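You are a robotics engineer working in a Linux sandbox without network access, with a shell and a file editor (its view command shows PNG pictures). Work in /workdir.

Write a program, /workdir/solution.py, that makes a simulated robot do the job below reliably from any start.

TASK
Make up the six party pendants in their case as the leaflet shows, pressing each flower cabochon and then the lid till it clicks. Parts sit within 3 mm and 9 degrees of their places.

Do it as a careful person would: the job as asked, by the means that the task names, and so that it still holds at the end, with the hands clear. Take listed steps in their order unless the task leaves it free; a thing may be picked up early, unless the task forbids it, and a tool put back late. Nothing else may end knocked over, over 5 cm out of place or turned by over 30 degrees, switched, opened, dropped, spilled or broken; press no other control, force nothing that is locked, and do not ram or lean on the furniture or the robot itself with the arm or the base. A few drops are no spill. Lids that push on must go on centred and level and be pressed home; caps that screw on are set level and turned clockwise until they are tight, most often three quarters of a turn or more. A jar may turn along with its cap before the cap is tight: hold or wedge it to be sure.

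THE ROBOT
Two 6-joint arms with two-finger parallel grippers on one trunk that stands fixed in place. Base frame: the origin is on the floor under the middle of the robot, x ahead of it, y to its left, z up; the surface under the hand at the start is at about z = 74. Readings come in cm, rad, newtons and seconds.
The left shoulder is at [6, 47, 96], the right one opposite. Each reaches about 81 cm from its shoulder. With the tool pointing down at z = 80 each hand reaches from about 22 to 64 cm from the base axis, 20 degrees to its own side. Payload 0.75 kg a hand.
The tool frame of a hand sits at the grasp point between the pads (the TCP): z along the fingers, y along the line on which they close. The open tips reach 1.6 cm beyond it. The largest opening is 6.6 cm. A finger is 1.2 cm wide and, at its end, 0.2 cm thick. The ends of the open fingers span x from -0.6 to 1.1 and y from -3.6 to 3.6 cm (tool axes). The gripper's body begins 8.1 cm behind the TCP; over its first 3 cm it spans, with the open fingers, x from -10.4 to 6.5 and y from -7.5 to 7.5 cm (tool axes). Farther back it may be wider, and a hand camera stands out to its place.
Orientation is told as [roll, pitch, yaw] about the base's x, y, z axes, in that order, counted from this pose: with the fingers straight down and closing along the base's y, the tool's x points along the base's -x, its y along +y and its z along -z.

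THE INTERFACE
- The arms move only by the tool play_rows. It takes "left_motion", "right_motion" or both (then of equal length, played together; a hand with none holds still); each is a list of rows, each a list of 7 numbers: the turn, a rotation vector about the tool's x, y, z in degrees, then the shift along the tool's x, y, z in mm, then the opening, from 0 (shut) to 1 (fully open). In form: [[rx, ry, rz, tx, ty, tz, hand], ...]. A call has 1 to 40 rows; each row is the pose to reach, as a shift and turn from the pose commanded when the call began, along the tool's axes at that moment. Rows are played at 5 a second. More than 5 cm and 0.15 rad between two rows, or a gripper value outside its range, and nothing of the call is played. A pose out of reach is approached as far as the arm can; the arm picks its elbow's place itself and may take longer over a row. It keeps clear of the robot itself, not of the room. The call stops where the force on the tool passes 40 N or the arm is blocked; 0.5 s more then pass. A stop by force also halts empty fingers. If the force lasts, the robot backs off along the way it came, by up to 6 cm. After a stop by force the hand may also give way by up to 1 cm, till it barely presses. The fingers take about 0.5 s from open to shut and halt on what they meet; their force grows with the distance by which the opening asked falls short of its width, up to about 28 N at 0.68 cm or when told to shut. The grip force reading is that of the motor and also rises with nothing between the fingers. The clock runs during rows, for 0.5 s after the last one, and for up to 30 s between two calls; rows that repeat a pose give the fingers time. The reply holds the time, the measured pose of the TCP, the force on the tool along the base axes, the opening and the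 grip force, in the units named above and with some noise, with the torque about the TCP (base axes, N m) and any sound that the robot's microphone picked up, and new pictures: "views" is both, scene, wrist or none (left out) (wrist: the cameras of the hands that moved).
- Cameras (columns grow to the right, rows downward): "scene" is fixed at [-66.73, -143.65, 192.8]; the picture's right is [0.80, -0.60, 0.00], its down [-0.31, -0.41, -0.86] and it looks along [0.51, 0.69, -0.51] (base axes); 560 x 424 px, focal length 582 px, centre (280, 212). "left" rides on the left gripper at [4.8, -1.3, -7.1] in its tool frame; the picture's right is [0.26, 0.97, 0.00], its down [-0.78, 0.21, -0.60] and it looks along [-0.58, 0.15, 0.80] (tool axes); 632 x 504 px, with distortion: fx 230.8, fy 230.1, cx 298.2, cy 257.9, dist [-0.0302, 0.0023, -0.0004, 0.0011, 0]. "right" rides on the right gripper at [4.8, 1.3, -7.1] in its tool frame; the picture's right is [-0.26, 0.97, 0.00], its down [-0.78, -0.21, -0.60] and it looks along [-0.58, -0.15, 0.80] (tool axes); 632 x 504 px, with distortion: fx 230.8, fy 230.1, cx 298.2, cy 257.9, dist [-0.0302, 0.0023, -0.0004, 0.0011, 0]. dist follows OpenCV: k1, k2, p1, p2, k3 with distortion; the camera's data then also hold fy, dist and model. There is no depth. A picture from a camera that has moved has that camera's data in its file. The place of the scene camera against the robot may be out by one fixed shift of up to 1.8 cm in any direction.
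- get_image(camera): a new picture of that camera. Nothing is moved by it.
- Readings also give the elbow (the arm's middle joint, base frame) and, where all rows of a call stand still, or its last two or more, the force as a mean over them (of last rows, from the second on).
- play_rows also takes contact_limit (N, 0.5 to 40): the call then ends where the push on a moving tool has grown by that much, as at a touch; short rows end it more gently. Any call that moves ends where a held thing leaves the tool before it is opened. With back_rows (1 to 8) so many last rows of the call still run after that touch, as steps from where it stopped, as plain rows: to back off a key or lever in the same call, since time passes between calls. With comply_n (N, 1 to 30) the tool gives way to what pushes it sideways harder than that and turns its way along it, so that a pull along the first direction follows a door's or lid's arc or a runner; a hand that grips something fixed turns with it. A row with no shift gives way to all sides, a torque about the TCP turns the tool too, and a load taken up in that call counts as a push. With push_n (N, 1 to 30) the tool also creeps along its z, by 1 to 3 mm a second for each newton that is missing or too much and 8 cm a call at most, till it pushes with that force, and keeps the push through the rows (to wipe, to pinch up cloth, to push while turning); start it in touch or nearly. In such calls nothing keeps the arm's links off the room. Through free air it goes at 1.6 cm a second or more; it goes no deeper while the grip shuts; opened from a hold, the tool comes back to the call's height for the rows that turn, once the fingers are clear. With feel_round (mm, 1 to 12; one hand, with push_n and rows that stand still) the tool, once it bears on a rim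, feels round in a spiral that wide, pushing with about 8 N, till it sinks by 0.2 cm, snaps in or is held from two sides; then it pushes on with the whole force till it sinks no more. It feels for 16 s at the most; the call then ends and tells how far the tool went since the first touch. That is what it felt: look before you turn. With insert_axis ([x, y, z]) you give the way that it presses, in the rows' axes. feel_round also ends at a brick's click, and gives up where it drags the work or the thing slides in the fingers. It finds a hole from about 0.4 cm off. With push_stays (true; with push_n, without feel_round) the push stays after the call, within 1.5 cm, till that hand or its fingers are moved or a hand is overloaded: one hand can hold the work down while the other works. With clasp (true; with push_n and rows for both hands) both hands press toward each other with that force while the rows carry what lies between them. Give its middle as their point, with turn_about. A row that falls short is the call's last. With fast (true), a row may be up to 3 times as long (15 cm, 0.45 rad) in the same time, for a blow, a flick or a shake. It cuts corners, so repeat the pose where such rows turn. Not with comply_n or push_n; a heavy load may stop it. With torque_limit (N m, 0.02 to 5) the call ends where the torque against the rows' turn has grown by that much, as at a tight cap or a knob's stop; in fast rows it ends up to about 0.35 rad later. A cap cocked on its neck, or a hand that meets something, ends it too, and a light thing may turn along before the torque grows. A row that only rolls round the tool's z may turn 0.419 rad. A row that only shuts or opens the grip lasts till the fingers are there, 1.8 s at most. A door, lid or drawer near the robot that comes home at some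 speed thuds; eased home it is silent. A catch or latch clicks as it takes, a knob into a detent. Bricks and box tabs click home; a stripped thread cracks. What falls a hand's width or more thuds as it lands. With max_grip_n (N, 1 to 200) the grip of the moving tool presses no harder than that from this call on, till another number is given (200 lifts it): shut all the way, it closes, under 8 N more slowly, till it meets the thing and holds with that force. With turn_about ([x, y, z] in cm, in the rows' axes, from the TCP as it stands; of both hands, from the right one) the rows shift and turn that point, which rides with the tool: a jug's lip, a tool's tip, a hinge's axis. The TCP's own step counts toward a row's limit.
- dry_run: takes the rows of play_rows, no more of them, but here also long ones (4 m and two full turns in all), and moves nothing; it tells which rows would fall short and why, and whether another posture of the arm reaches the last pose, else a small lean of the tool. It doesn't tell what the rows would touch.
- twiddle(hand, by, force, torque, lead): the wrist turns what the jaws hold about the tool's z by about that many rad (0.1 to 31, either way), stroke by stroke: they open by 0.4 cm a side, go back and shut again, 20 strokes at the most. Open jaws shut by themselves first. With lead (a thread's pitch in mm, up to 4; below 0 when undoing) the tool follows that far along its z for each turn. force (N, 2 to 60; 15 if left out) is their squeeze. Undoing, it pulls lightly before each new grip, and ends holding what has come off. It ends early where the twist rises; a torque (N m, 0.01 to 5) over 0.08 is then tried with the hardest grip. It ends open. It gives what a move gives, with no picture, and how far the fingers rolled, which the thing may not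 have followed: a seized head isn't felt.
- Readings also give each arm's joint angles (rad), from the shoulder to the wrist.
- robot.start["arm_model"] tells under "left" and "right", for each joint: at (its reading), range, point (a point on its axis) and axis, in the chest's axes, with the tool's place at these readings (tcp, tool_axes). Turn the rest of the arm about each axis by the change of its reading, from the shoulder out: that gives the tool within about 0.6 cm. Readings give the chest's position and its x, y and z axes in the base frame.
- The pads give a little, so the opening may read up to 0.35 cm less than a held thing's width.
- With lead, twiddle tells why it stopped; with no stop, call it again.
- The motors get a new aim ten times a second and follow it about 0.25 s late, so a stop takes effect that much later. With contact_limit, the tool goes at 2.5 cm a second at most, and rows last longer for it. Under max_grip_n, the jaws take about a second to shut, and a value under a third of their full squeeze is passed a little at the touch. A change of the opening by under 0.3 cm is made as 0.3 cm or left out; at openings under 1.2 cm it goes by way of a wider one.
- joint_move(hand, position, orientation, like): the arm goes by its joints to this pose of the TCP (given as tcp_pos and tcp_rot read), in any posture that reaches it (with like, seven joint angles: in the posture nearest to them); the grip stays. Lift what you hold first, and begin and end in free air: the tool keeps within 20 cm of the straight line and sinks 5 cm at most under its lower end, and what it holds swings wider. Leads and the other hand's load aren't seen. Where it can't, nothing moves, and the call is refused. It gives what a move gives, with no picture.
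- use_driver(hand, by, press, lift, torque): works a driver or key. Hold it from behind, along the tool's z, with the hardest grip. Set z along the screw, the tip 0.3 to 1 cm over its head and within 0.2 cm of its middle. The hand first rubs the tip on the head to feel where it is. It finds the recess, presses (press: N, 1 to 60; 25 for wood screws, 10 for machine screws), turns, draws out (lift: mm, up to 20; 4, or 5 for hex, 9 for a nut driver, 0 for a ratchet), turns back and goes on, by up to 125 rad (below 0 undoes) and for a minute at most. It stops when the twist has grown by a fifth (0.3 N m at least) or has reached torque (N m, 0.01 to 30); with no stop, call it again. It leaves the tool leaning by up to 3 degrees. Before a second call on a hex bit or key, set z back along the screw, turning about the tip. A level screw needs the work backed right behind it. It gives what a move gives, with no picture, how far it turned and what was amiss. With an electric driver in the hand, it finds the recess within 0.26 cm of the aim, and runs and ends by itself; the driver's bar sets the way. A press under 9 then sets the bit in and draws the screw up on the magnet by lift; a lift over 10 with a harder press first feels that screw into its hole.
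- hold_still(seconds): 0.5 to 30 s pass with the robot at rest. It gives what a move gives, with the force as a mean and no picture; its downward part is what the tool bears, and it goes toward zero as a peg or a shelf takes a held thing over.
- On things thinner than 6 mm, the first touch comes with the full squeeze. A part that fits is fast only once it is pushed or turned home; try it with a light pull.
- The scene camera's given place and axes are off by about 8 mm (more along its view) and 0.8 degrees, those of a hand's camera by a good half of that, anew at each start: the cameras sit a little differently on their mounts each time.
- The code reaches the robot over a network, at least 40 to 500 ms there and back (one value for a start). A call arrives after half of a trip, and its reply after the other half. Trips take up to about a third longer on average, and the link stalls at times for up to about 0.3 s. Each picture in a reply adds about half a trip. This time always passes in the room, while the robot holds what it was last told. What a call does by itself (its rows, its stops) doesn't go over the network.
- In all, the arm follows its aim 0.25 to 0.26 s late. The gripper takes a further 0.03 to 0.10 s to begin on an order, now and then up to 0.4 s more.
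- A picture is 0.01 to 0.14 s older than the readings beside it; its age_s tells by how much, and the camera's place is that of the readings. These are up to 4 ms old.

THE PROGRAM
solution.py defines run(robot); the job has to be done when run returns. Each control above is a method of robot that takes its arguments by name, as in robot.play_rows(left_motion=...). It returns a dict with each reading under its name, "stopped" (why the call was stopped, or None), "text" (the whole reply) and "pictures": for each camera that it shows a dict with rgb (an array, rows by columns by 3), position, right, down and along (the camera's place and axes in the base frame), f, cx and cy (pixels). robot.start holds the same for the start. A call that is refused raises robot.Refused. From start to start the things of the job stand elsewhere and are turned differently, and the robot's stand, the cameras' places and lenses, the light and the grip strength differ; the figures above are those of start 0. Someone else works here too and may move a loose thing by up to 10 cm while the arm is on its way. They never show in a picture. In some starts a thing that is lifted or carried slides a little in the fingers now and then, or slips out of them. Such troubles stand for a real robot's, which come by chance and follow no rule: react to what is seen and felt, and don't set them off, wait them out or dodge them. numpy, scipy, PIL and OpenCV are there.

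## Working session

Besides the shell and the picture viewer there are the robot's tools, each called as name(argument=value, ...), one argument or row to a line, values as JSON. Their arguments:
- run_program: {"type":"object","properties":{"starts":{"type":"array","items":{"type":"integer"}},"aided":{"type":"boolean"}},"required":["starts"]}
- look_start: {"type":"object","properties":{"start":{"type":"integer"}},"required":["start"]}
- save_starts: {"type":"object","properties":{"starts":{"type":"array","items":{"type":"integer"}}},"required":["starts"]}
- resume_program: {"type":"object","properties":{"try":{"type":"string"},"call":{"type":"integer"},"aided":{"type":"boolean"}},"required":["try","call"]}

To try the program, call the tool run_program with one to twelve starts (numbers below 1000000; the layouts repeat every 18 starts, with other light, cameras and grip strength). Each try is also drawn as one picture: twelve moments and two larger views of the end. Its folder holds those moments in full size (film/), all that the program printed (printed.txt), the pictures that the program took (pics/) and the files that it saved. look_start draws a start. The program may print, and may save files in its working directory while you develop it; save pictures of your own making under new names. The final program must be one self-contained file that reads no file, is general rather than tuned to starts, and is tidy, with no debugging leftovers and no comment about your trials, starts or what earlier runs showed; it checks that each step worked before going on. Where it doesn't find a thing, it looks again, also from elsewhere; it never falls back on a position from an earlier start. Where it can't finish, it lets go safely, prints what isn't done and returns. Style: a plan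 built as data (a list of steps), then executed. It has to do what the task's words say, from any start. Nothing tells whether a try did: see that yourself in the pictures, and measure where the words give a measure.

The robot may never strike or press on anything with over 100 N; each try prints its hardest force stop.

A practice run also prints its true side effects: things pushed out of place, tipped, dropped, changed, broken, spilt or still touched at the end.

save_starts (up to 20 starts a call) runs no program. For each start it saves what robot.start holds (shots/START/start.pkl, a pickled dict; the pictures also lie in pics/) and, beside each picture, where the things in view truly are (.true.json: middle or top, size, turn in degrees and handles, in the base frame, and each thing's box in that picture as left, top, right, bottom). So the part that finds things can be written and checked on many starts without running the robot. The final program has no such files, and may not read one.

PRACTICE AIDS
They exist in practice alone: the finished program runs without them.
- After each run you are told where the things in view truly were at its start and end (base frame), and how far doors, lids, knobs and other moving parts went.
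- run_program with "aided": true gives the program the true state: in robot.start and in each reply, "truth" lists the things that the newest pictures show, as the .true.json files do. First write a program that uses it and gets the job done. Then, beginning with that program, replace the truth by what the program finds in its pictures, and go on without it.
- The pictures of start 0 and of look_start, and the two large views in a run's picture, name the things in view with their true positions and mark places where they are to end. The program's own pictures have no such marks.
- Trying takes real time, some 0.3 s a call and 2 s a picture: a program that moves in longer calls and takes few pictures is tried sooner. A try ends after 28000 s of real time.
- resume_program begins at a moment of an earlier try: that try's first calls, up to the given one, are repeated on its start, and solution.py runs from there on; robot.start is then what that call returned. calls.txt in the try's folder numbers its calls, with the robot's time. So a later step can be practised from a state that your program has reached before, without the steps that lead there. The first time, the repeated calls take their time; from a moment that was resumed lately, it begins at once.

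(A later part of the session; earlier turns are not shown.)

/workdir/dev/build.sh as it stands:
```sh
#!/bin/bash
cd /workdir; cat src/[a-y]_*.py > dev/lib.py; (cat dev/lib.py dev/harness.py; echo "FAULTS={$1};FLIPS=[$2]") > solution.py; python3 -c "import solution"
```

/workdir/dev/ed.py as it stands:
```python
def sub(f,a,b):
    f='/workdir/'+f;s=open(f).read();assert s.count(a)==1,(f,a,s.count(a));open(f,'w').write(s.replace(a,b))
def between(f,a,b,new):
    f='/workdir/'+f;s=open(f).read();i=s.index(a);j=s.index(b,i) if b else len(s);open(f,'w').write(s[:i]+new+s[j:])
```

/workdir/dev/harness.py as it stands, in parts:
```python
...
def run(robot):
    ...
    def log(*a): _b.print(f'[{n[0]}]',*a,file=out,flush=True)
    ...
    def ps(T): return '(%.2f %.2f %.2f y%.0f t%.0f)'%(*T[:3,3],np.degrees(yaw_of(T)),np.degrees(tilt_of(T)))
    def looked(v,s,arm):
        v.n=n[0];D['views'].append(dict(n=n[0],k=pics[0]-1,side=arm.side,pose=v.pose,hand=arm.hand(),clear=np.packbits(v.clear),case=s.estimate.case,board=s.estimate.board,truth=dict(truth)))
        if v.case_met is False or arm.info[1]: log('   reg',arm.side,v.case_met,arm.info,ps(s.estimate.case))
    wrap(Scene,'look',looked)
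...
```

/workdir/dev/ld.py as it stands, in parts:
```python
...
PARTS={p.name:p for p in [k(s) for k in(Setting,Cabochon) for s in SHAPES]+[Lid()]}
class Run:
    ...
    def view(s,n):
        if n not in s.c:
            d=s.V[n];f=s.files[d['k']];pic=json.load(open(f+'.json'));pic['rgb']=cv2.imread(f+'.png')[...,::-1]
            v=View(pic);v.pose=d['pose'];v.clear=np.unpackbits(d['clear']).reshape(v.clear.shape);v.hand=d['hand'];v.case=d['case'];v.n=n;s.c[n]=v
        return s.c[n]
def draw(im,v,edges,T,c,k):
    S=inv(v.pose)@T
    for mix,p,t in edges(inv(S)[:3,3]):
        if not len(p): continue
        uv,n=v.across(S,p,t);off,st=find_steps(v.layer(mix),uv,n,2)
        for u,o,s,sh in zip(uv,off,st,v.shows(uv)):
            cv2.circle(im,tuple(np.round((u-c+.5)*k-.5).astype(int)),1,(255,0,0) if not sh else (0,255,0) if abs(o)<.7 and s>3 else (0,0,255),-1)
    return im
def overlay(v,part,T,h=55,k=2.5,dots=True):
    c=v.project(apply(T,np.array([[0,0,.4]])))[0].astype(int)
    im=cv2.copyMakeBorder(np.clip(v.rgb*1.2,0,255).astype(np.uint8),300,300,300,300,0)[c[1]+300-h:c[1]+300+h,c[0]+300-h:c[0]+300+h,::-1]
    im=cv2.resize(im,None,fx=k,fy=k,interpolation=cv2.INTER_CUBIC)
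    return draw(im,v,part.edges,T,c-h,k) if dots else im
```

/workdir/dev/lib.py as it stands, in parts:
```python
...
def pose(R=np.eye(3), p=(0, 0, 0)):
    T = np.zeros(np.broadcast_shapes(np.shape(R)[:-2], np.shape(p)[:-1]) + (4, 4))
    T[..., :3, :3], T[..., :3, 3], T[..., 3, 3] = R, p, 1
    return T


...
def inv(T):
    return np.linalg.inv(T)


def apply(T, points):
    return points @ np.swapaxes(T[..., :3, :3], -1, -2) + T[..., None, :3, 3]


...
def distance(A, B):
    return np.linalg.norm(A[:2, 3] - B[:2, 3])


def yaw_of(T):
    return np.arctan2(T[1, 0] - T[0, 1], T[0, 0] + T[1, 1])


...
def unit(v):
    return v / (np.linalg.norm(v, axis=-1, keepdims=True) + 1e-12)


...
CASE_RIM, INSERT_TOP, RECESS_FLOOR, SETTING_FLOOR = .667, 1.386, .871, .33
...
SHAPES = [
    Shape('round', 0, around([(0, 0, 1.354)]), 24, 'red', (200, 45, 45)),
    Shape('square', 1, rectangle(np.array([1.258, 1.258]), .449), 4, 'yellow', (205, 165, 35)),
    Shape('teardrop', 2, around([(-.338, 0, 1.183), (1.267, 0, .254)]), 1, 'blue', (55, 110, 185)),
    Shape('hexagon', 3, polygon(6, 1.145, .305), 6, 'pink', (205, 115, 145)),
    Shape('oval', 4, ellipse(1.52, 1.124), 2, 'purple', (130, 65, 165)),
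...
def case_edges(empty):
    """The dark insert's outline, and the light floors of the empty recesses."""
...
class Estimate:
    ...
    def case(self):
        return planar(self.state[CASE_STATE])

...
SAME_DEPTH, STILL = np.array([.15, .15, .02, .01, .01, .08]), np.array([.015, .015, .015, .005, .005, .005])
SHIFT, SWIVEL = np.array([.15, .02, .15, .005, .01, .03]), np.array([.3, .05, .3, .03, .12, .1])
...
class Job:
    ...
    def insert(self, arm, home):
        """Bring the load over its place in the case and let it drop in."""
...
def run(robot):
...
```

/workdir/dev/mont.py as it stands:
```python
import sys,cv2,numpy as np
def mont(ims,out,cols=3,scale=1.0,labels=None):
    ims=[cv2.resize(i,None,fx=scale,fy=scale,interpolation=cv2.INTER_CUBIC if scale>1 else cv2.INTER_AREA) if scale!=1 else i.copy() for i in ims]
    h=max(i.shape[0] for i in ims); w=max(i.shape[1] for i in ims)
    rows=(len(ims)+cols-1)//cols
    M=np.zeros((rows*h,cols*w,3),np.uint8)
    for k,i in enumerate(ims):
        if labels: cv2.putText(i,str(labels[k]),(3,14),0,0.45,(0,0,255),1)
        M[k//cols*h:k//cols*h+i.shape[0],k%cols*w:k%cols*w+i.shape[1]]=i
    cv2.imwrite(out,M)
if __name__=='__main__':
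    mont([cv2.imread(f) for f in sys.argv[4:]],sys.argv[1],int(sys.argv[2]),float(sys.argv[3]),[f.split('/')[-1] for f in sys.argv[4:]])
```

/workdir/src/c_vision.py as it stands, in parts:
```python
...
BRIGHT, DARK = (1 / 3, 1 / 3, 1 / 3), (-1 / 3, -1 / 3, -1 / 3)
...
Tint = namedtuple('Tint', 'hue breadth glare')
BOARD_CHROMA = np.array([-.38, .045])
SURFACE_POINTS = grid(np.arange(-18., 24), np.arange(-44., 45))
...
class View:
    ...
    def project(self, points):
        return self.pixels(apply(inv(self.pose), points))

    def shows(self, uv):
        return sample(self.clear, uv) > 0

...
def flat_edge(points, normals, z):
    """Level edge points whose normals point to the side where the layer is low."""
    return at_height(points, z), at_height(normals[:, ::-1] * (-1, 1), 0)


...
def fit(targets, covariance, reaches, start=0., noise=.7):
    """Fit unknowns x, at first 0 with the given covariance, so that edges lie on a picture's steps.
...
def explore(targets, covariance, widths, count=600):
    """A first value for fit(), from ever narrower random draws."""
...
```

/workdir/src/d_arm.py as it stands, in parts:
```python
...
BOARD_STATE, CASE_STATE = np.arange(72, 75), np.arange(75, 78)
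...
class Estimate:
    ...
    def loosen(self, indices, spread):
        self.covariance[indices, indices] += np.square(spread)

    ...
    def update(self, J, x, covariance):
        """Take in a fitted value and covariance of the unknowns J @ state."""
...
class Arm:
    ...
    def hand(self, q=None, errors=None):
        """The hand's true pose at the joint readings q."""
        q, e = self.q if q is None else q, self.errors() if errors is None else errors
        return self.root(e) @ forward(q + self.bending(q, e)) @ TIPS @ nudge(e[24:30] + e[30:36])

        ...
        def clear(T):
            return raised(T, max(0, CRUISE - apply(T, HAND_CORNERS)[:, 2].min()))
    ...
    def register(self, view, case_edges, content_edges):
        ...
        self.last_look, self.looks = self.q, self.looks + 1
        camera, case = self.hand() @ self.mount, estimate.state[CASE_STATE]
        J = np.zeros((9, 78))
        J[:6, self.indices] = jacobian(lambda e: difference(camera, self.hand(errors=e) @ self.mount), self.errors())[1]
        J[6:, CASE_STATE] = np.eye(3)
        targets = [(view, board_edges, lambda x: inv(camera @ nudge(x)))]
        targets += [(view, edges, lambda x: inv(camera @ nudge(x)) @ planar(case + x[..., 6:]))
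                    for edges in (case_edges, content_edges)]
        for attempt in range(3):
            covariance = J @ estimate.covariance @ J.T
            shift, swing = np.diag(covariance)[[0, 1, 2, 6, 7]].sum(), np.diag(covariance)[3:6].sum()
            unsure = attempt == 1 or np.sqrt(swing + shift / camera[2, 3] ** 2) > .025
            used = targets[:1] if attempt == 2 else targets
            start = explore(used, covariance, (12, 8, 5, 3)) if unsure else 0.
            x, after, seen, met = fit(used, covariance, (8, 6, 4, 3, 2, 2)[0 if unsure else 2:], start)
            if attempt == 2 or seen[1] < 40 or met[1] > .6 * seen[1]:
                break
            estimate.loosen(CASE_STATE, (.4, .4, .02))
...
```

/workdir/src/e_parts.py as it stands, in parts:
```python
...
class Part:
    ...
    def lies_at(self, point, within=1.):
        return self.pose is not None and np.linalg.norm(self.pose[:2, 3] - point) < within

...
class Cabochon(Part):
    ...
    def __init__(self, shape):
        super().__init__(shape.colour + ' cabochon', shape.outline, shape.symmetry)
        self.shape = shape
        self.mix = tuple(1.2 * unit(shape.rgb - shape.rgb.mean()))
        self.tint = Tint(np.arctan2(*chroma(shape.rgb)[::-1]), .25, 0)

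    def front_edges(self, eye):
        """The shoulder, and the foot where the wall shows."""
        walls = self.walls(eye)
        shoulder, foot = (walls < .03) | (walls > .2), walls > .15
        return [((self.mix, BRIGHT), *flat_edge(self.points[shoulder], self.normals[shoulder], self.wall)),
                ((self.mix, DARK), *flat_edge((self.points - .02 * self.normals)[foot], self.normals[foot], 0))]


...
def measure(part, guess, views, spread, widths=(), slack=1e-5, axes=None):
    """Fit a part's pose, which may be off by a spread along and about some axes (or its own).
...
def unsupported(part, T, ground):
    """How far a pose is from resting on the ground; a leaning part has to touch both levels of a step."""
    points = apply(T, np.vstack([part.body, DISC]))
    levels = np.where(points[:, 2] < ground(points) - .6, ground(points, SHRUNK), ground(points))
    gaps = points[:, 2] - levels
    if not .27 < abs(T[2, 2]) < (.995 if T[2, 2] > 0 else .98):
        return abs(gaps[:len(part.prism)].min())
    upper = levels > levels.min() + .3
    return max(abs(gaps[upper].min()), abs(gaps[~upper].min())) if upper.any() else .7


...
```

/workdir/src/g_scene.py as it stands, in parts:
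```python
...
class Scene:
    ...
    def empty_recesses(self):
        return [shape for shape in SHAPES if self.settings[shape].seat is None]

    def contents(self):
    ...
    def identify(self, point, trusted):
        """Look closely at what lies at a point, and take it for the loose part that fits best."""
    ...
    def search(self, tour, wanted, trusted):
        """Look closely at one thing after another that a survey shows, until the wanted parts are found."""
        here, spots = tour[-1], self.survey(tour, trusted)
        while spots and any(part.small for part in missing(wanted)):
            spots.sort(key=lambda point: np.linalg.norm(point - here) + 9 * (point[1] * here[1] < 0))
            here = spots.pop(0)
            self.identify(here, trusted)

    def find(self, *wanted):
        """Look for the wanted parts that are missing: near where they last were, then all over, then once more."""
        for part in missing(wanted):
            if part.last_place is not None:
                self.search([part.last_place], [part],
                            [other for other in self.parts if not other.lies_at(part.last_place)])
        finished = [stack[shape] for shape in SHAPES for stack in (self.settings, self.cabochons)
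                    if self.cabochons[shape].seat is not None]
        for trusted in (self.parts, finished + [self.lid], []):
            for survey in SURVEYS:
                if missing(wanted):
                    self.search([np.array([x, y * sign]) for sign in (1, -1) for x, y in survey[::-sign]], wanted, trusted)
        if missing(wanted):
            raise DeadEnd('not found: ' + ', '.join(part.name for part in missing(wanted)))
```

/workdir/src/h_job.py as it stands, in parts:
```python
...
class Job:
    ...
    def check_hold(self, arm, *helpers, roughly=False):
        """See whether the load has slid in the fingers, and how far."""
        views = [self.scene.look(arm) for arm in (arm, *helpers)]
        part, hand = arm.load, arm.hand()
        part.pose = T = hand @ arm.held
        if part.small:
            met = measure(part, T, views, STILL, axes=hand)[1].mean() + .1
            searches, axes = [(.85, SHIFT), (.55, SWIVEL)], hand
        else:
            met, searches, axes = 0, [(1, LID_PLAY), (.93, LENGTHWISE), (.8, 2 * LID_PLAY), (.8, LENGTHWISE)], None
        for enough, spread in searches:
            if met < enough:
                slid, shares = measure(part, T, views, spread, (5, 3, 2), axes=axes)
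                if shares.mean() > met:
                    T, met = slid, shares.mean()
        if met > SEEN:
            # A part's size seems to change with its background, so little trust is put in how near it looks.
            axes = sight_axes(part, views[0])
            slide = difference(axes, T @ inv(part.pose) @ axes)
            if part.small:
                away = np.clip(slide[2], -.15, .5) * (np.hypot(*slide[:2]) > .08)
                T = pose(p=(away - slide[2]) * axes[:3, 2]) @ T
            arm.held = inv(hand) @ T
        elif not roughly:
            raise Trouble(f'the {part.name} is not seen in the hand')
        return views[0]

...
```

View /workdir/runs/026_start108/film.png

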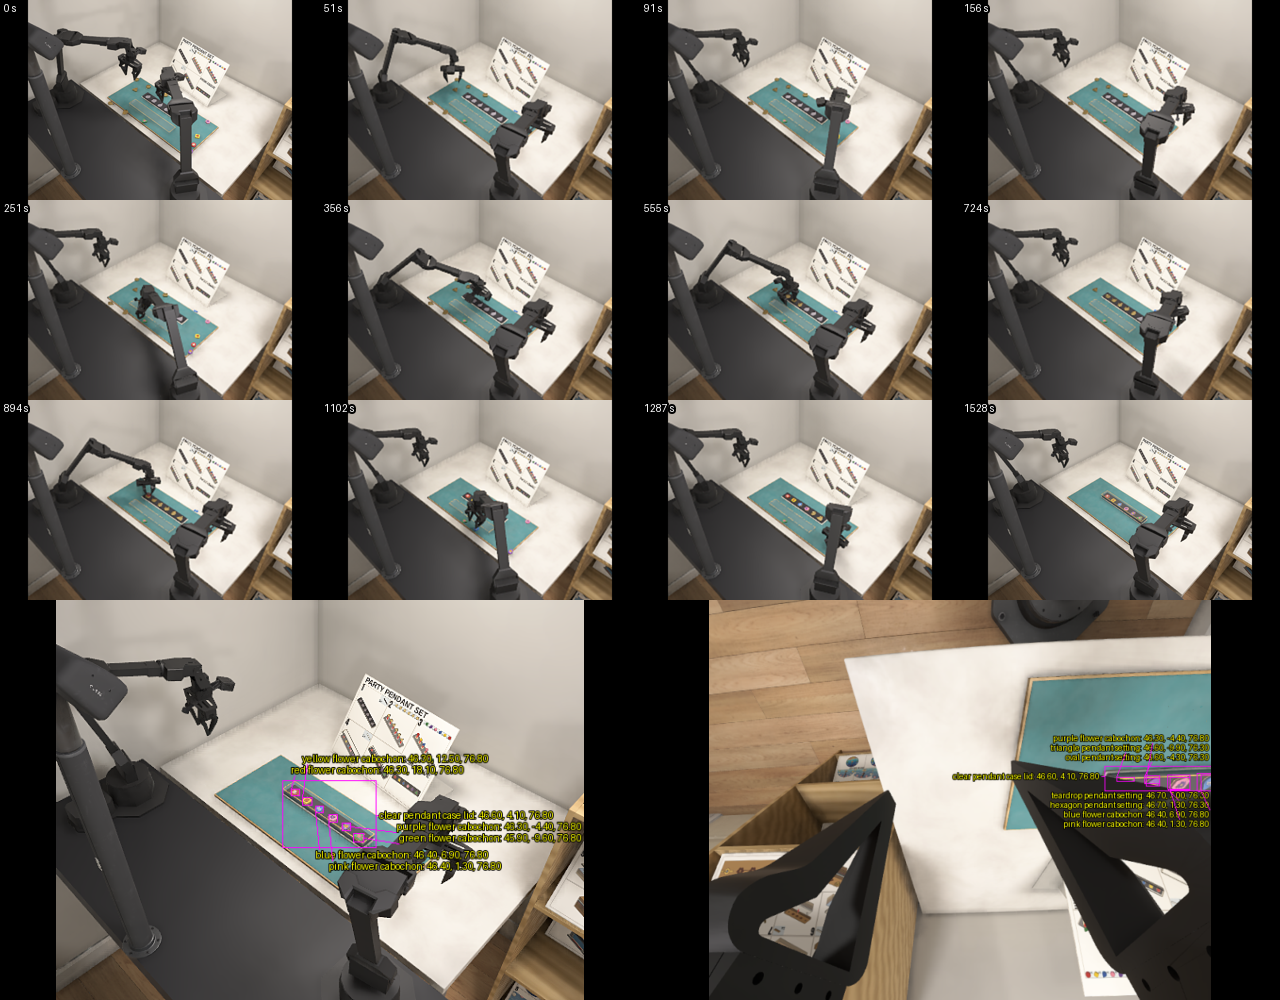

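```bash
cd /workdir; ls pics | head; echo; awk -F'[][]' '$2>=200 && $2<=228' runs/026_start112/out.txt | cut -c1-150; echo ...; awk -F'[][]' '$2>=715 && $2<=930' runs/026_start112/out.txt | grep -vE "face|push" | cut -c1-150 | head -120
```

```text
a.png
b.png
scenes0.png
scenes1.png

[203]    reg left False (np.True_, 2, array([67]), array([58])) (3.51 0.04 0.00 y-0 t0)
[203]    m square s [ 0.05 -0.02 -0.02 -0.   -0.   -0.  ] [0.97 0.97 0.9 ]
[203]   seated 
[203] DONE lay the square setting in its recess t=425  case None (3.51 0.04 0.00 y-0 t0)
[203]   plan teardrop setting (-14.75 13.14 -0.00 y-104 t0) left -90 0.0 h0.33 direct 
[205]    m teardrop [-0.03  0.01 -0.02  0.   -0.   -0.  ] [0.87]
[207]    m teardrop [ 0.01 -0.   -0.01  0.   -0.   -0.  ] [0.85]
[210]    settle True 3 [ 0.03 -0.01 -0.17  0.    0.   -0.  ]
[212]    settle True 1 [ 0.02  0.03  0.04 -0.   -0.    0.  ]
[214]    m teardrop [ 0.01  0.01 -0.    0.    0.    0.  ] [0.81]
[215]   picked 2.77 2.87 [-0.    0.    0.08  0.    0.    0.01]
[219]    reg left False (np.True_, 2, array([17]), array([16])) (-0.52 -0.55 0.00 y0 t0)
[219]    still teardrop  [0.83]
[221]    reg left True (True, 1, array([ 95, 395, 185]), array([ 90, 389, 181])) (3.46 -0.02 0.00 y0 t0)
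[223]    still teardrop  [0.83]
[225]    still teardrop  [0.83]
...
[715]    m green ca [ 0.    0.01  0.01 -0.    0.    0.01] [0.79]
[716]    settle True 1 [ 0.09  0.04 -0.03 -0.01  0.01  0.  ]
[718]    settle True 1 [ 0.09  0.03 -0.1   0.    0.01 -0.  ]
[720]    m green ca [-0.01  0.02  0.   -0.    0.   -0.01] [1.]
[721]   picked 2.70 2.80 [ 0.02  0.   -0.1  -0.01 -0.01 -0.01]
[724]    still green ca  [0.8]
[726]    settle True 1 [ 0.06  0.12 -0.05 -0.01 -0.02 -0.  ]
[726]   release 
[730]   spots [[-13, -30]]
[736]   recog [-12.75 -30.  ] [('green ca', 1.5, '(-12.67 -29.87 -0.03 y-2 t0)'), ('green ca', 1.42, 0), ('green ca', 0.84, 16)] 
[736]   plan green cabochon (-12.67 -29.87 -0.03 y-2 t0) right 0 0.0 h0.38 direct 
[738]    m green ca [-0.01  0.    0.01 -0.   -0.   -0.01] [1.]
[740]    m green ca [ 0.   -0.    0.03 -0.    0.    0.  ] [0.81]
[740]    settle True 0 [-0.    0.03 -0.24  0.   -0.   -0.  ]
[742]    settle True 1 [ 0.03 -0.03 -0.06  0.   -0.    0.  ]
[744]    m green ca [ 0.03 -0.03  0.02 -0.01  0.   -0.  ] [0.82]
[745]   picked 2.74 2.80 [ 0.02 -0.05 -0.03 -0.01  0.   -0.  ]
[749]    still green ca  [0.38]
[749]    m green ca [-0.01  0.06  0.09 -0.    0.   -0.  ] [0.43]
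[749]    m green ca [-0.03  0.69 -0.02  0.2  -0.01 -0.04] [0.57]
[749]    SLID [ 0.56 -0.04  0.09 -0.01  0.2   0.04]
[751]    still green ca  [0.35]
[751]    m green ca [ 0.    0.01 -0.01  0.   -0.   -0.  ] [0.35]
[751]    m green ca [-0.07  1.11 -0.23  0.15  0.03 -0.06] [0.41]
[751] PRINT put the green cabochon on: the green cabochon is not seen in the hand
[758]    settle True 1 [-0.11  0.05 -0.02 -0.   -0.   -0.  ]
[763]   spots [[-13, -30]]
[769]   recog [-12.75 -30.  ] [('green ca', 1.46, '(-12.69 -29.95 0.01 y-2 t0)'), ('green ca', 1.37, 1), ('green ca', 0.69, 16)] 
[769]   plan green cabochon (-12.69 -29.95 0.01 y-2 t0) right 120 0.0 h0.38 direct 
[772]    m green ca [ 0.01  0.01 -0.   -0.   -0.    0.  ] [1.]
[774]    m green ca [-0.    0.    0.01  0.   -0.    0.  ] [0.99]
[775]    settle True 1 [-0.01 -0.09  0.01 -0.    0.   -0.  ]
[777]    settle True 1 [ 0.   -0.06 -0.07 -0.   -0.01  0.01]
[779]    m green ca [ 0.03 -0.05  0.    0.   -0.02  0.  ] [0.97]
[780]   picked 2.74 2.80 [-0.02 -0.04 -0.   -0.01 -0.01  0.01]
[783]    still green ca  [0.41]
[783]    m green ca [-0.31 -0.2  -0.08  0.   -0.   -0.  ] [0.44]
[783]    m green ca [-0.52 -0.41 -0.35 -0.14  0.23 -0.08] [0.65]
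[783]    SLID [ 0.53 -0.11  0.38  0.01  0.27  0.08]
[785]    still green ca  [0.32]
[785]    m green ca [ 0.05  0.03 -0.08 -0.    0.   -0.  ] [0.32]
[785]    m green ca [-0.75 -0.54 -0.53 -0.04  0.02 -0.01] [0.47]
[785]    SLID [ 0.97 -0.02  0.36  0.02  0.04  0.01]
[787]    settle True 2 [ 0.05  0.02 -0.07 -0.02  0.02  0.02]
[788]    still green ca  [0.2]
[788]    m green ca [-0.1  -0.14 -0.31 -0.01 -0.01  0.02] [0.27]
[788]    m green ca [-0.12 -0.29 -0.75  0.13 -0.26  0.03] [0.61]
[788]    SLID [ 0.87 -0.08  0.22  0.03 -0.29 -0.05]
[799]    settle True 11 [-0.01 -0.05 -0.13  0.08 -0.02 -0.02] [ 0.75  0.97  0.86  0.05  1.49 -1.88] [-0.   -0.05 -0.01  0.    0.    0.  ] [16.3, 16.3,
[800]    still green ca  [0.43]
[800]    m green ca [-0.13 -0.05  0.13 -0.    0.01  0.01] [0.63]
[800]    SLID [ 0.12  0.04 -0.1  -0.    0.01 -0.01]
[811]    settle True 11 [-0.04 -0.07  0.05  0.08 -0.01 -0.02] [ 0.75  0.97  0.86  0.05  1.49 -1.87] [-0.   -0.05 -0.01  0.    0.   -0.  ] [15.2, 15.6,
[812]    still green ca  [0.26]
[812]    m green ca [-0.13 -0.05  0.01 -0.    0.01  0.01] [0.75]
[812]    SLID [ 0.14  0.04  0.01 -0.    0.01 -0.01]
[825]    settle True 13 [ 0.01 -0.05  0.06  0.08 -0.01 -0.01] [ 0.75  0.97  0.86  0.05  1.49 -1.87] [-0.   -0.05 -0.01 -0.    0.   -0.01] [13.9, 14.7,
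[826]    still green ca  [0.25]
[826]    m green ca [-0.18 -0.04 -0.01 -0.    0.01 -0.  ] [0.79]
[826]    SLID [ 0.16  0.05  0.02 -0.    0.01  0.  ]
[826] PRINT put the green cabochon on: the green cabochon does not come to rest over its place
[832]    settle True 1 [-0.21  0.06 -0.07 -0.   -0.03 -0.  ]
[837]   spots [[-12, -30]]
[843]   recog [-12.5  -29.75] [('green ca', 1.5, '(-12.49 -29.86 0.00 y-2 t0)'), ('green ca', 0.81, 82)] 
[843]   plan green cabochon (-12.49 -29.86 0.00 y-2 t0) right -120 0.0 h0.38 direct 
[846]    m green ca [ 0.01 -0.    0.01  0.    0.   -0.  ] [0.85]
[848]    m green ca [-0.01 -0.01  0.02  0.    0.   -0.  ] [0.7]
[849]    settle True 1 [ 0.06  0.14 -0.01 -0.    0.   -0.  ]
[851]    settle True 1 [-0.06 -0.01 -0.01  0.    0.   -0.  ]
[853]    m green ca [-0.03 -0.05 -0.01  0.01  0.01 -0.  ] [0.73]
[854]   picked 2.74 2.80 [-0.04 -0.04  0.06  0.01  0.01  0.  ]
[856]    still green ca  [0.32]
[856]    m green ca [ 0.09 -0.03  0.17  0.    0.01 -0.  ] [0.45]
[856]    m green ca [ 0.75 -0.35 -0.25  0.04  0.12  0.04] [0.6]
[856]    SLID [ 0.82 -0.14  0.33 -0.02 -0.13 -0.04]
[858]    still green ca  [0.17]
[858]    m green ca [ 0.48 -0.32 -0.45  0.    0.   -0.01] [0.4]
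[858]    m green ca [-0.14  0.15 -0.22  0.05  0.09  0.03] [0.43]
[858] PRINT put the green cabochon on: the green cabochon is not seen in the hand
[863]    settle True 1 [ 0.09 -0.02 -0.04  0.01  0.    0.01]
[868]   spots [[-12, -30]]
[874]   recog [-12.5  -29.75] [('green ca', 1.47, '(-12.54 -29.90 -0.00 y-2 t0)'), ('green ca', 0.51, 72)] 
[874]   plan green cabochon (-12.54 -29.90 -0.00 y-2 t0) right 60 0.0 h0.38 direct 
[877]    m green ca [-0.01 -0.01 -0.   -0.    0.   -0.  ] [0.92]
[879]    m green ca [-0.01  0.02 -0.01  0.   -0.   -0.  ] [0.88]
[880]    settle True 1 [-0.02 -0.11 -0.06  0.   -0.   -0.  ]
[882]    settle True 1 [ 0.02 -0.02  0.02  0.   -0.    0.  ]
[884]    m green ca [ 0.01 -0.    0.    0.01  0.   -0.  ] [0.5]
[885]   picked 2.74 2.80 [ 0.03  0.01  0.1   0.01  0.   -0.  ]
[887]    still green ca  [0.38]
[887]    m green ca [-0.05  0.02  0.21  0.    0.01  0.01] [0.66]
[887]    SLID [-0.06 -0.02 -0.04  0.    0.01 -0.01]
[889]    still green ca  [0.59]
[889]    m green ca [-0.1   0.06  0.16  0.    0.01 -0.  ] [0.67]
[890]    settle True 1 [-0.06 -0.03 -0.03  0.    0.01  0.  ]
[891]    still green ca  [0.68]
[891]    m green ca [-0.02  0.01  0.05  0.    0.01  0.  ] [0.72]
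[891]   release 
[898]    m green ca [ 0.   -0.02 -0.04 -0.01  0.01  0.01] [0.92 0.98 0.91]
[898]   seated 
[898] DONE put the green cabochon on t=1475  case None (3.42 -0.09 0.00 y-0 t0)
[902]    settle True 1 [ 0.05  0.04 -0.07 -0.01  0.   -0.  ]
[906]    !! right snap None [9.1, 7.7, 17.0] [  2.82 -14.04   2.3 ] 0.0
[910] DONE press the green cabochon home t=1489  case None (3.42 -0.09 0.00 y-0 t0)
[910]   plan lid (-7.48 -0.02 -0.01 y0 t0) left 180 0.2 h0.98 direct 
[915]    m lid [-0.    0.02  0.01  0.    0.    0.  ] [0.99]
[917]    m lid [ 0.   -0.02  0.01 -0.    0.    0.  ] [0.99]
[918]    settle True 1 [ 0.12 -0.01 -0.1  -0.    0.01  0.01]
[920]    settle True 1 [ 0.04 -0.02  0.07  0.01  0.01 -0.  ]
[922]    m lid [-0.    0.02  0.    0.    0.   -0.  ] [1.]
[923]   picked 5.81 5.90 [-0.02  0.05  0.1   0.01  0.01 -0.  ]
[928]    m lid [-0.05  0.02 -0.03 -0.01  0.04  0.  ] [0.99 0.99]
```

```bash
cd /workdir/dev && cat > r11.py <<'EOF'
from ld import *
ims=[];lab=[];raw=[]
for a in sys.argv[1:]:
    run,*ns=a.split(':');R=Run(run)
    for n in map(int,ns):
        es=[e for e in R.E if e[0]=='measure' and n in e[3]]
        e=es[0];ims.append(overlay(R.view(n),PARTS[e[1]],e[4],70,2));raw.append(overlay(R.view(n),PARTS[e[1]],e[4],70,2,False));lab.append(f'{run[9:]}:{n}')
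mont(raw+ims,'/tmp/o.png',len(ims),1,lab+lab)
EOF
python3 r11.py 026_start112:744:749:783:856:887:891
```

```text
(no output)
```

View /tmp/o.png

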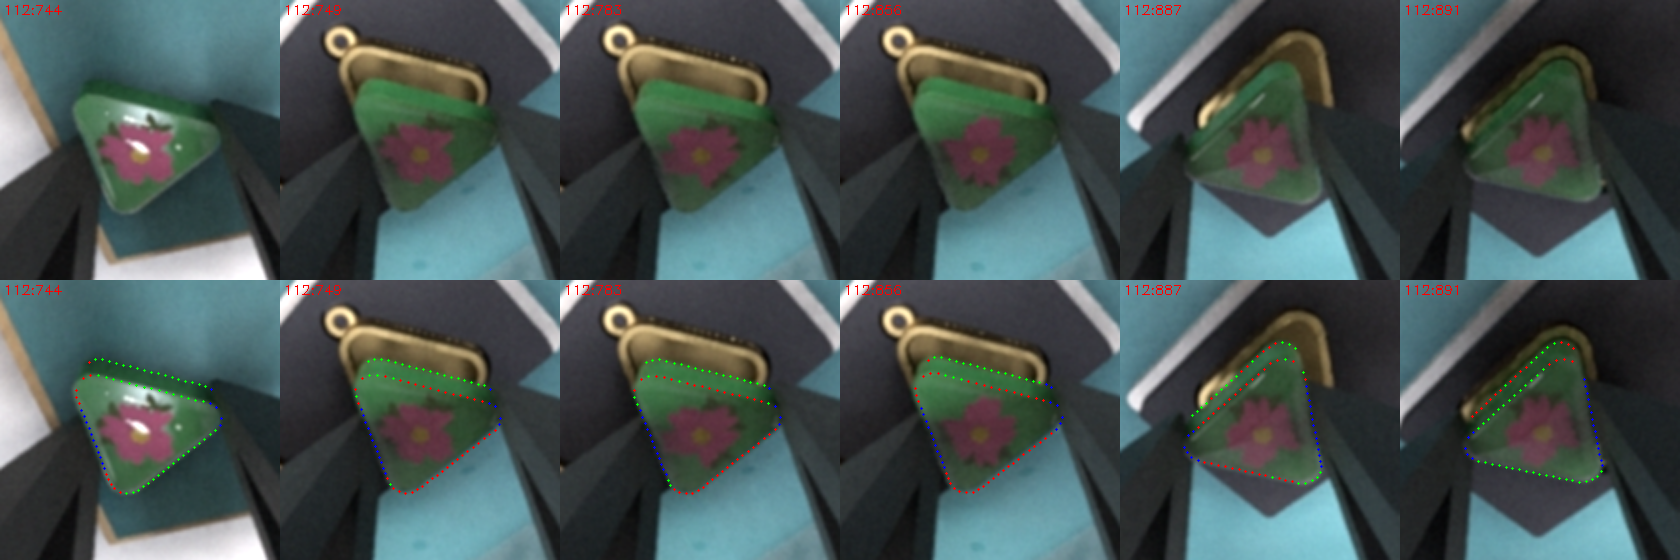

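```bash
cd /workdir/dev && cat > r12.py <<'EOF'
from ld import *
ims=[];lab=[]
for a in sys.argv[1:]:
    run,*ns=a.split(':');R=Run(run)
    for n in map(int,ns):
        v=R.view(n);print(run,n,v.case[:2,3],yaw_of(v.case))
        im=np.clip(v.rgb,0,255).astype(np.uint8)[...,::-1].copy()
        draw(im,v,case_edges([]),v.case,0,1);draw(im,v,board_edges,np.eye(4),0,1);ims.append(cv2.resize(im[:440],None,fx=.75,fy=.75,interpolation=cv2.INTER_AREA));lab.append(f'{run[9:]}:{n}')
mont(ims,'/tmp/o.png',3,1,lab)
EOF
python3 r12.py 026_start112:203:205:207:214:219 026_start114:211
```

```text
026_start112 203 [3.51 0.04] -0.00013298052793124233
026_start112 205 [-0.52 -0.55] 0.0015894708633926535
026_start112 207 [-0.52 -0.55] 0.0015731716879719938
026_start112 214 [-0.52 -0.55] 0.0010425514681002832
026_start112 219 [-0.52 -0.55] 0.0010177965292956941
026_start114 211 [3.5  0.04] -0.0012230947411249304
```

View /tmp/o.png

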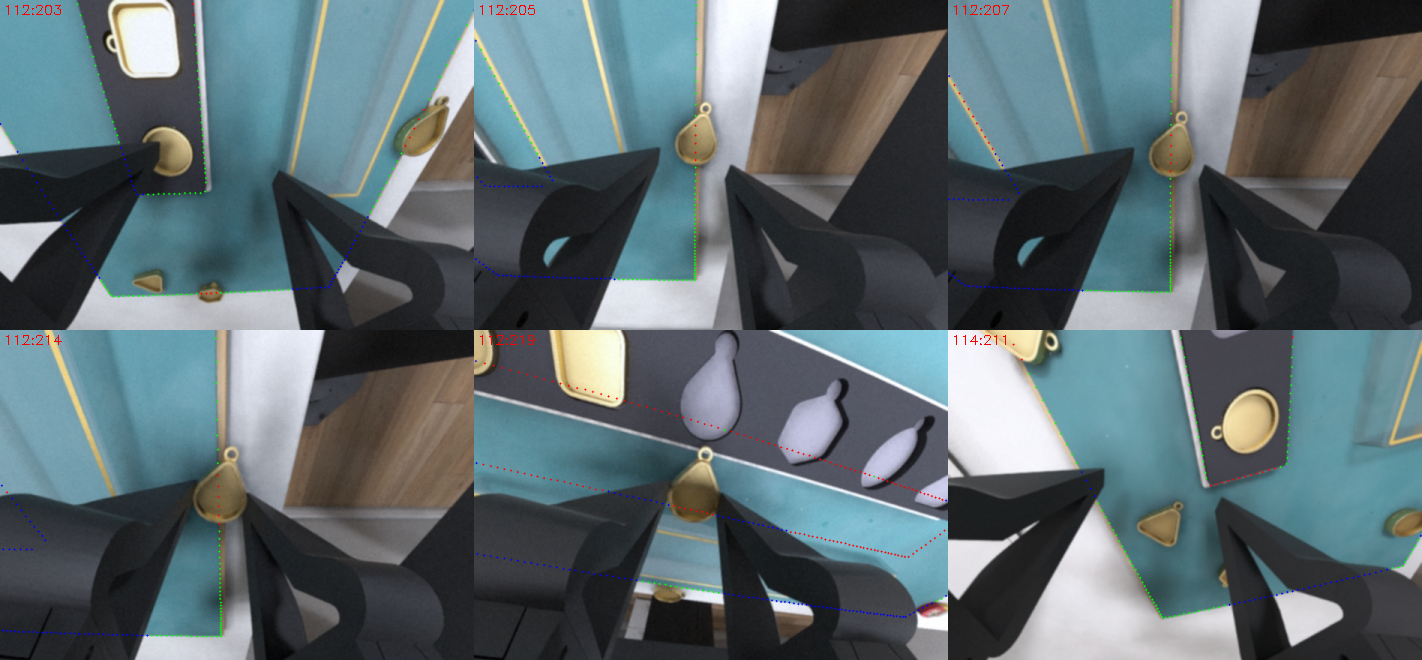

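```bash
cd /workdir && cat > dev/r13.py <<'EOF'
from ld import *
import collections
out=collections.defaultdict(list)
for run in sorted(glob.glob('/workdir/runs/'+sys.argv[1]+'*')):
    R=Run(run.split('/')[-1]);done=set()
    for e in R.E:
        if e[0]=='measure' and 'cab' in e[1] and len(e[3])==1 and e[3][0] not in done and e[2][2,3]>1.2:
            done.add(e[3][0]);v=R.view(e[3][0]);p=PARTS[e[1]]
            m=measure(p,e[2],[v],STILL,axes=v.hand)[1][0];T,m2=measure(p,e[2],[v],SHIFT,(5,3,2),axes=v.hand)
            off=v.hand@pose(p=(.25,0,0))@inv(v.hand)@e[2];m3=measure(p,off,[v],STILL,axes=v.hand)[1][0]
            out[e[1]].append((m,m2[0],np.linalg.norm(T[:3,3]-e[2][:3,3]),m3));R.c.clear()
for k,a in out.items():
    a=np.array(a);print(k[:6],len(a),'still',np.percentile(a[:,0],[0,10,50]),'shift',np.percentile(a[:,1],[0,10,50]),'d',np.percentile(a[:,2],[50,90]),'off',np.percentile(a[:,3],[50,90,100]))
EOF
cd dev; python3 r13.py 026; cd ..; cat > /tmp/e.py <<'EOF'
import sys; sys.path.insert(0,'/workdir/dev')
from ed import *
sub('src/e_parts.py',"""        self.mix = tuple(1.2 * unit(shape.rgb - shape.rgb.mean()))
""","""        self.mix, self.off_board = (tuple(1.2 * unit(rgb - rgb.mean())) for rgb in (shape.rgb, shape.rgb - BOARD_RGB))
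""")
sub('src/e_parts.py',"[((self.mix, BRIGHT), *flat_edge(self.points[shoulder], self.normals[shoulder], self.wall)),","[((self.mix, self.off_board, BRIGHT), *flat_edge(self.points[shoulder], self.normals[shoulder], self.wall)),")
sub('src/c_vision.py',"BOARD_CHROMA = np.array([-.38, .045])","BOARD_CHROMA, BOARD_RGB = np.array([-.38, .045]), np.array([100, 150, 157])")
between('src/d_arm.py',"        for attempt in range(3):\n            covariance = J @",None,'''        outline = np.vstack([points for _, points, _ in case_edges((inv(estimate.case) @ camera)[:3, 3])])
        in_view = view.shows(view.project(apply(estimate.case, outline))).sum() >= 40
        for attempt in range(3):
            covariance = J @ estimate.covariance @ J.T
            shift, swing = np.diag(covariance)[[0, 1, 2, 6, 7]].sum(), np.diag(covariance)[3:6].sum()
            unsure = attempt == 1 or np.sqrt(swing + shift / camera[2, 3] ** 2) > .025
            used = targets[:1] if attempt == 2 or unsure and not in_view else targets
            start = explore(used, covariance, (12, 8, 5, 3)) if unsure else 0.
            x, after, seen, met = fit(used, covariance, (8, 6, 4, 3, 2, 2)[0 if unsure else 2:], start)
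            if attempt == 2 or not in_view or met[1] > .6 * max(seen[1], 35):
                break
            estimate.loosen(CASE_STATE, (.4, .4, .02))
        estimate.update(J, x, after)
        view.pose = self.hand() @ self.mount
        return attempt < 2 if in_view else None

''')
sub('src/g_scene.py',"""        return [shape for shape in SHAPES if self.settings[shape].seat is None]
""","""        return [shape for shape, part in self.settings.items()
                if part.seat is None and not part.lies_at((self.estimate.case @ shape.recess)[:2, 3])]
""")
sub('dev/harness.py',"        if v.case_met is False or arm.info[1]: log('   reg',arm.side,v.case_met,arm.info,ps(s.estimate.case))","        if v.case_met is False or len(D['views'])>1 and distance(s.estimate.case,D['views'][-2]['case'])>.3: log('   reg',arm.side,v.case_met,ps(s.estimate.case))")
EOF
python3 /tmp/e.py && dev/build.sh && cd dev && python3 r13.py 026
```

```text
red ca 27 still [0.63 0.71 0.85] shift [0.71 0.77 0.92] d [0.04 0.11] off [0.25 0.4  0.48]
yellow 24 still [0.65 0.67 0.69] shift [0.65 0.66 0.71] d [0.04 0.09] off [0.34 0.39 0.44]
blue c 24 still [0.35 0.47 0.61] shift [0.38 0.64 0.75] d [0.13 0.21] off [0.15 0.27 0.35]
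pink c 22 still [0.55 0.64 0.93] shift [0.68 0.81 0.95] d [0.04 0.06] off [0.1  0.38 0.43]
purple 19 still [0.38 0.53 0.78] shift [0.63 0.71 0.84] d [0.06 0.11] off [0.15 0.34 0.4 ]
green  30 still [0.17 0.26 0.54] shift [0.27 0.4  0.71] d [0.13 0.35] off [0.16 0.39 0.61]
red ca 27 still [0.63 0.71 0.85] shift [0.71 0.77 0.92] d [0.04 0.11] off [0.26 0.41 0.48]
yellow 24 still [0.66 0.67 0.69] shift [0.65 0.67 0.71] d [0.04 0.11] off [0.34 0.39 0.46]
blue c 24 still [0.42 0.5  0.63] shift [0.45 0.64 0.78] d [0.12 0.2 ] off [0.16 0.27 0.35]
pink c 22 still [0.55 0.66 0.93] shift [0.68 0.79 0.95] d [0.03 0.06] off [0.1  0.38 0.42]
purple 19 still [0.34 0.48 0.8 ] shift [0.66 0.7  0.87] d [0.05 0.11] off [0.14 0.35 0.37]
green  30 still [0.17 0.26 0.69] shift [0.26 0.4  0.74] d [0.1  0.21] off [0.17 0.37 0.61]
```

```bash
cd /workdir/dev && cat > r14.py <<'EOF'
from ld import *
L=[]
for run in sorted(glob.glob('/workdir/runs/'+sys.argv[1]+'*')):
    r=run.split('/')[-1];R=Run(r);done=set()
    for e in R.E:
        if e[0]=='measure' and e[1]!='lid' and len(e[3])==1 and e[3][0] not in done and e[2][2,3]>1.2:
            done.add(e[3][0]);v=R.view(e[3][0]);p=PARTS[e[1]]
            m=measure(p,e[2],[v],STILL,axes=v.hand)[1][0];R.c.clear()
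            if m<.52 or (r[-3:]=='112' and e[3][0] in(749,783,856)): print(f'{r}:{e[3][0]}',e[1][:6],'%.2f'%m,end='; ')
EOF
python3 r14.py 026
```

```text
026_start108:739 green  0.41; 026_start111:735 blue c 0.49; 026_start111:903 green  0.42; 026_start112:535 blue c 0.42; 026_start112:560 blue c 0.52; 026_start112:678 purple 0.48; 026_start112:749 green  0.70; 026_start112:751 green  0.35; 026_start112:783 green  0.69; 026_start112:785 green  0.32; 026_start112:788 green  0.20; 026_start112:800 green  0.45; 026_start112:812 green  0.26; 026_start112:826 green  0.25; 026_start112:856 green  0.57; 026_start112:858 green  0.17; 026_start112:887 green  0.41; 026_start120:706 purple 0.34; 026_start123:545 blue c 0.48; 026_start123:686 purple 0.48; 
```

```bash
cd /workdir/dev && python3 r11.py 026_start108:739 026_start111:735:903 026_start112:535 026_start120:706 026_start123:686; awk -F'[][]' '$2>=700 && $2<=716' ../runs/026_start120/out.txt | cut -c1-120
```

```text
[701]    m purple c [ 0.05 -0.04  0.01 -0.    0.   -0.  ] [0.93]
[702]   picked 2.13 2.22 [-0.04 -0.04  0.04 -0.01  0.01 -0.  ]
[706]    still purple c  [0.38]
[706]    m purple c [-0.06  0.02 -0.05 -0.01  0.   -0.03] [0.76]
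[706]    SLID [0.06 0.03 0.04 0.   0.   0.03]
[708]    still purple c  [0.8]
[709]    settle True 1 [ 0.03  0.03  0.13  0.   -0.    0.  ]
[710]    still purple c  [0.96]
[710]   release 
```

View /tmp/o.png

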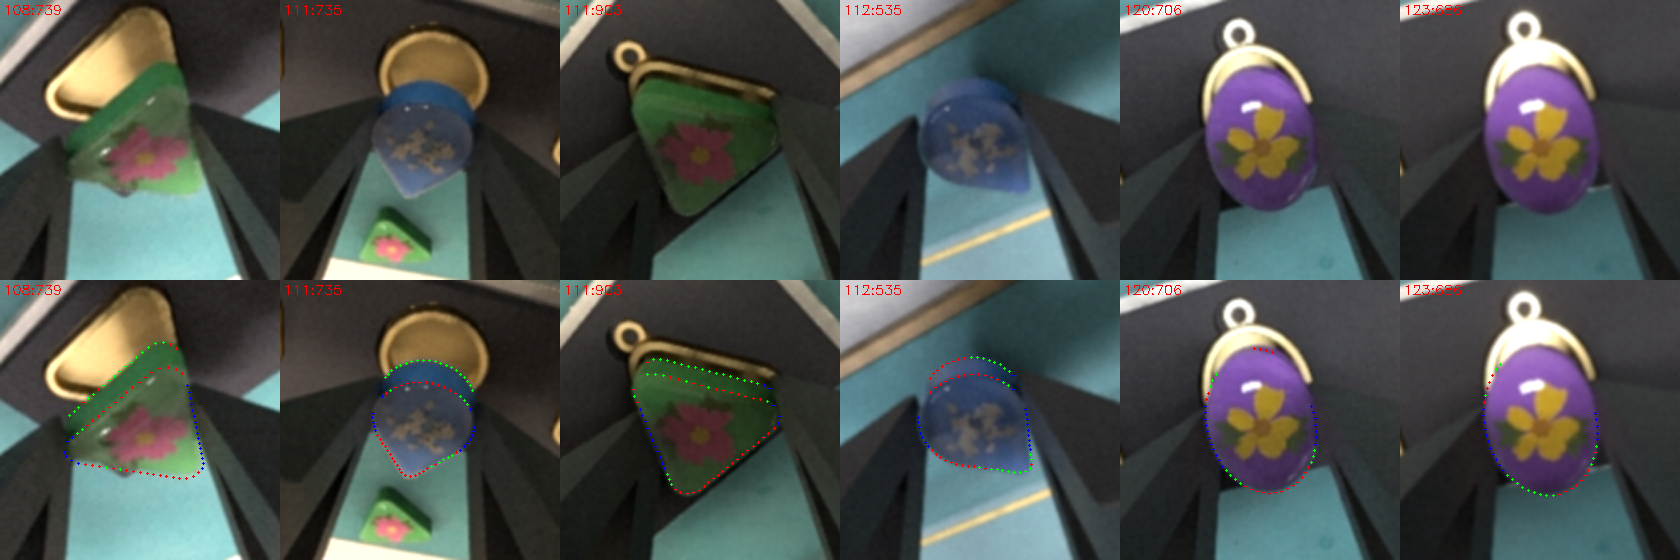

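```bash
cd /workdir && cat > /tmp/e.py <<'EOF'
import sys; sys.path.insert(0,'/workdir/dev')
from ed import *
sub('src/h_job.py',"""                if shares.mean() > met:
                    T, met = slid, shares.mean()
""","""                score = shares.mean() - .25 * part.small * max(distance(T, slid) - .1, 0)
                if score > met:
                    T, met = slid, score
""")
EOF
python3 /tmp/e.py && dev/build.sh; awk -F'[][]' '$2>=318 && $2<=400' runs/026_start111/out.txt | grep -vE "face|settle True [0-3] " | cut -c1-150 | head -40; cd dev; python3 r11.py 026_start111:$(awk -F'[][]' '$2>=320 && $2<=338 && /still/{printf "%s:",$2}' ../runs/026_start111/out.txt)338
```

```text
[318]    still hexagon   [1.]
[327]    settle True 9 [ 0.01 -0.03 -0.06 -0.01 -0.    0.  ] [-0.87  1.08  0.71  0.1   1.23 -0.94] [-0.   -0.05 -0.    0.   -0.   -0.  ] [20.3, -23.0,
[328]    still hexagon   [1.]
[328]   release 
[338]    m hexagon  [ 0.24  0.36  0.31  0.21 -0.11  0.05] [1.   0.97 0.95]
[338] PRINT lay the hexagon setting in its recess: the hexagon setting did not drop into its place
[342]   spots [[-7, 33]]
[351]   recog [-7.25 33.25] [] 
[370]   spots [[3, -3]]
[376]   recog [ 3.25 -2.75] [('hexagon ', 1.02, '(3.42 -2.47 1.09 y3 t13)'), ('hexagon ', 1.01, 0), ('oval set', 0.22, 27)] 
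[382]   recog [ 3.25 -2.75] [('hexagon ', 1.18, '(3.42 -2.46 1.12 y3 t13)'), ('hexagon ', 1.15, 0), ('oval set', 0.87, 0)] 
[382]   plan hexagon setting (3.42 -2.46 1.12 y3 t13) right 150 -0.1 h0.57 stop (-13.33 -30.00 0.37 y180 t174) 
[385]    m hexagon  [ 0.02  0.    0.01 -0.   -0.   -0.  ] [1.]
[387]    m hexagon  [-0.    0.01  0.   -0.   -0.   -0.  ] [0.96]
[395]    m hexagon  [ 0.02  0.02  0.02 -0.    0.    0.  ] [1.]
[396]   picked 2.96 3.09 [-0.04 -0.07  0.12 -0.01  0.01 -0.01]
[399]    still hexagon   [0.53]
[399]    m hexagon  [-0.    0.   -0.06 -0.   -0.    0.01] [0.61]
```

View /tmp/o.png

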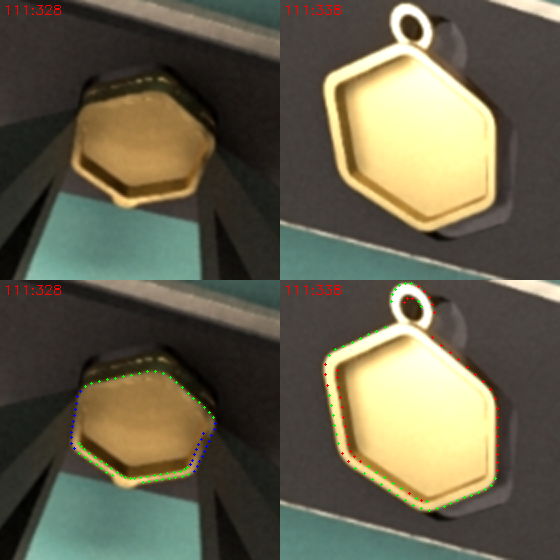

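```bash
cd /workdir && cat > /tmp/e.py <<'EOF'
import sys; sys.path.insert(0,'/workdir/dev')
from ed import *
between('src/g_scene.py',"                self.search([part.last_place], [part],","        finished = [","""                trusted = [other for other in self.parts if not other.lies_at(part.last_place)]
                if part.small:
                    self.identify(part.last_place, trusted)
                if part.pose is None:
                    self.search([part.last_place], [part], trusted)
""")
sub('src/e_parts.py',"    if not .27 < abs(T[2, 2]) < (.995 if T[2, 2] > 0 else .98):","    if levels.min() > CASE_RIM or not .27 < abs(T[2, 2]) < (.995 if T[2, 2] > 0 else .98):")
EOF
python3 /tmp/e.py && dev/build.sh; for s in 108 114 120 123; do rm -rf runs/026_start$s/pics runs/026_start$s/film; done
```

```text
(no output)
```

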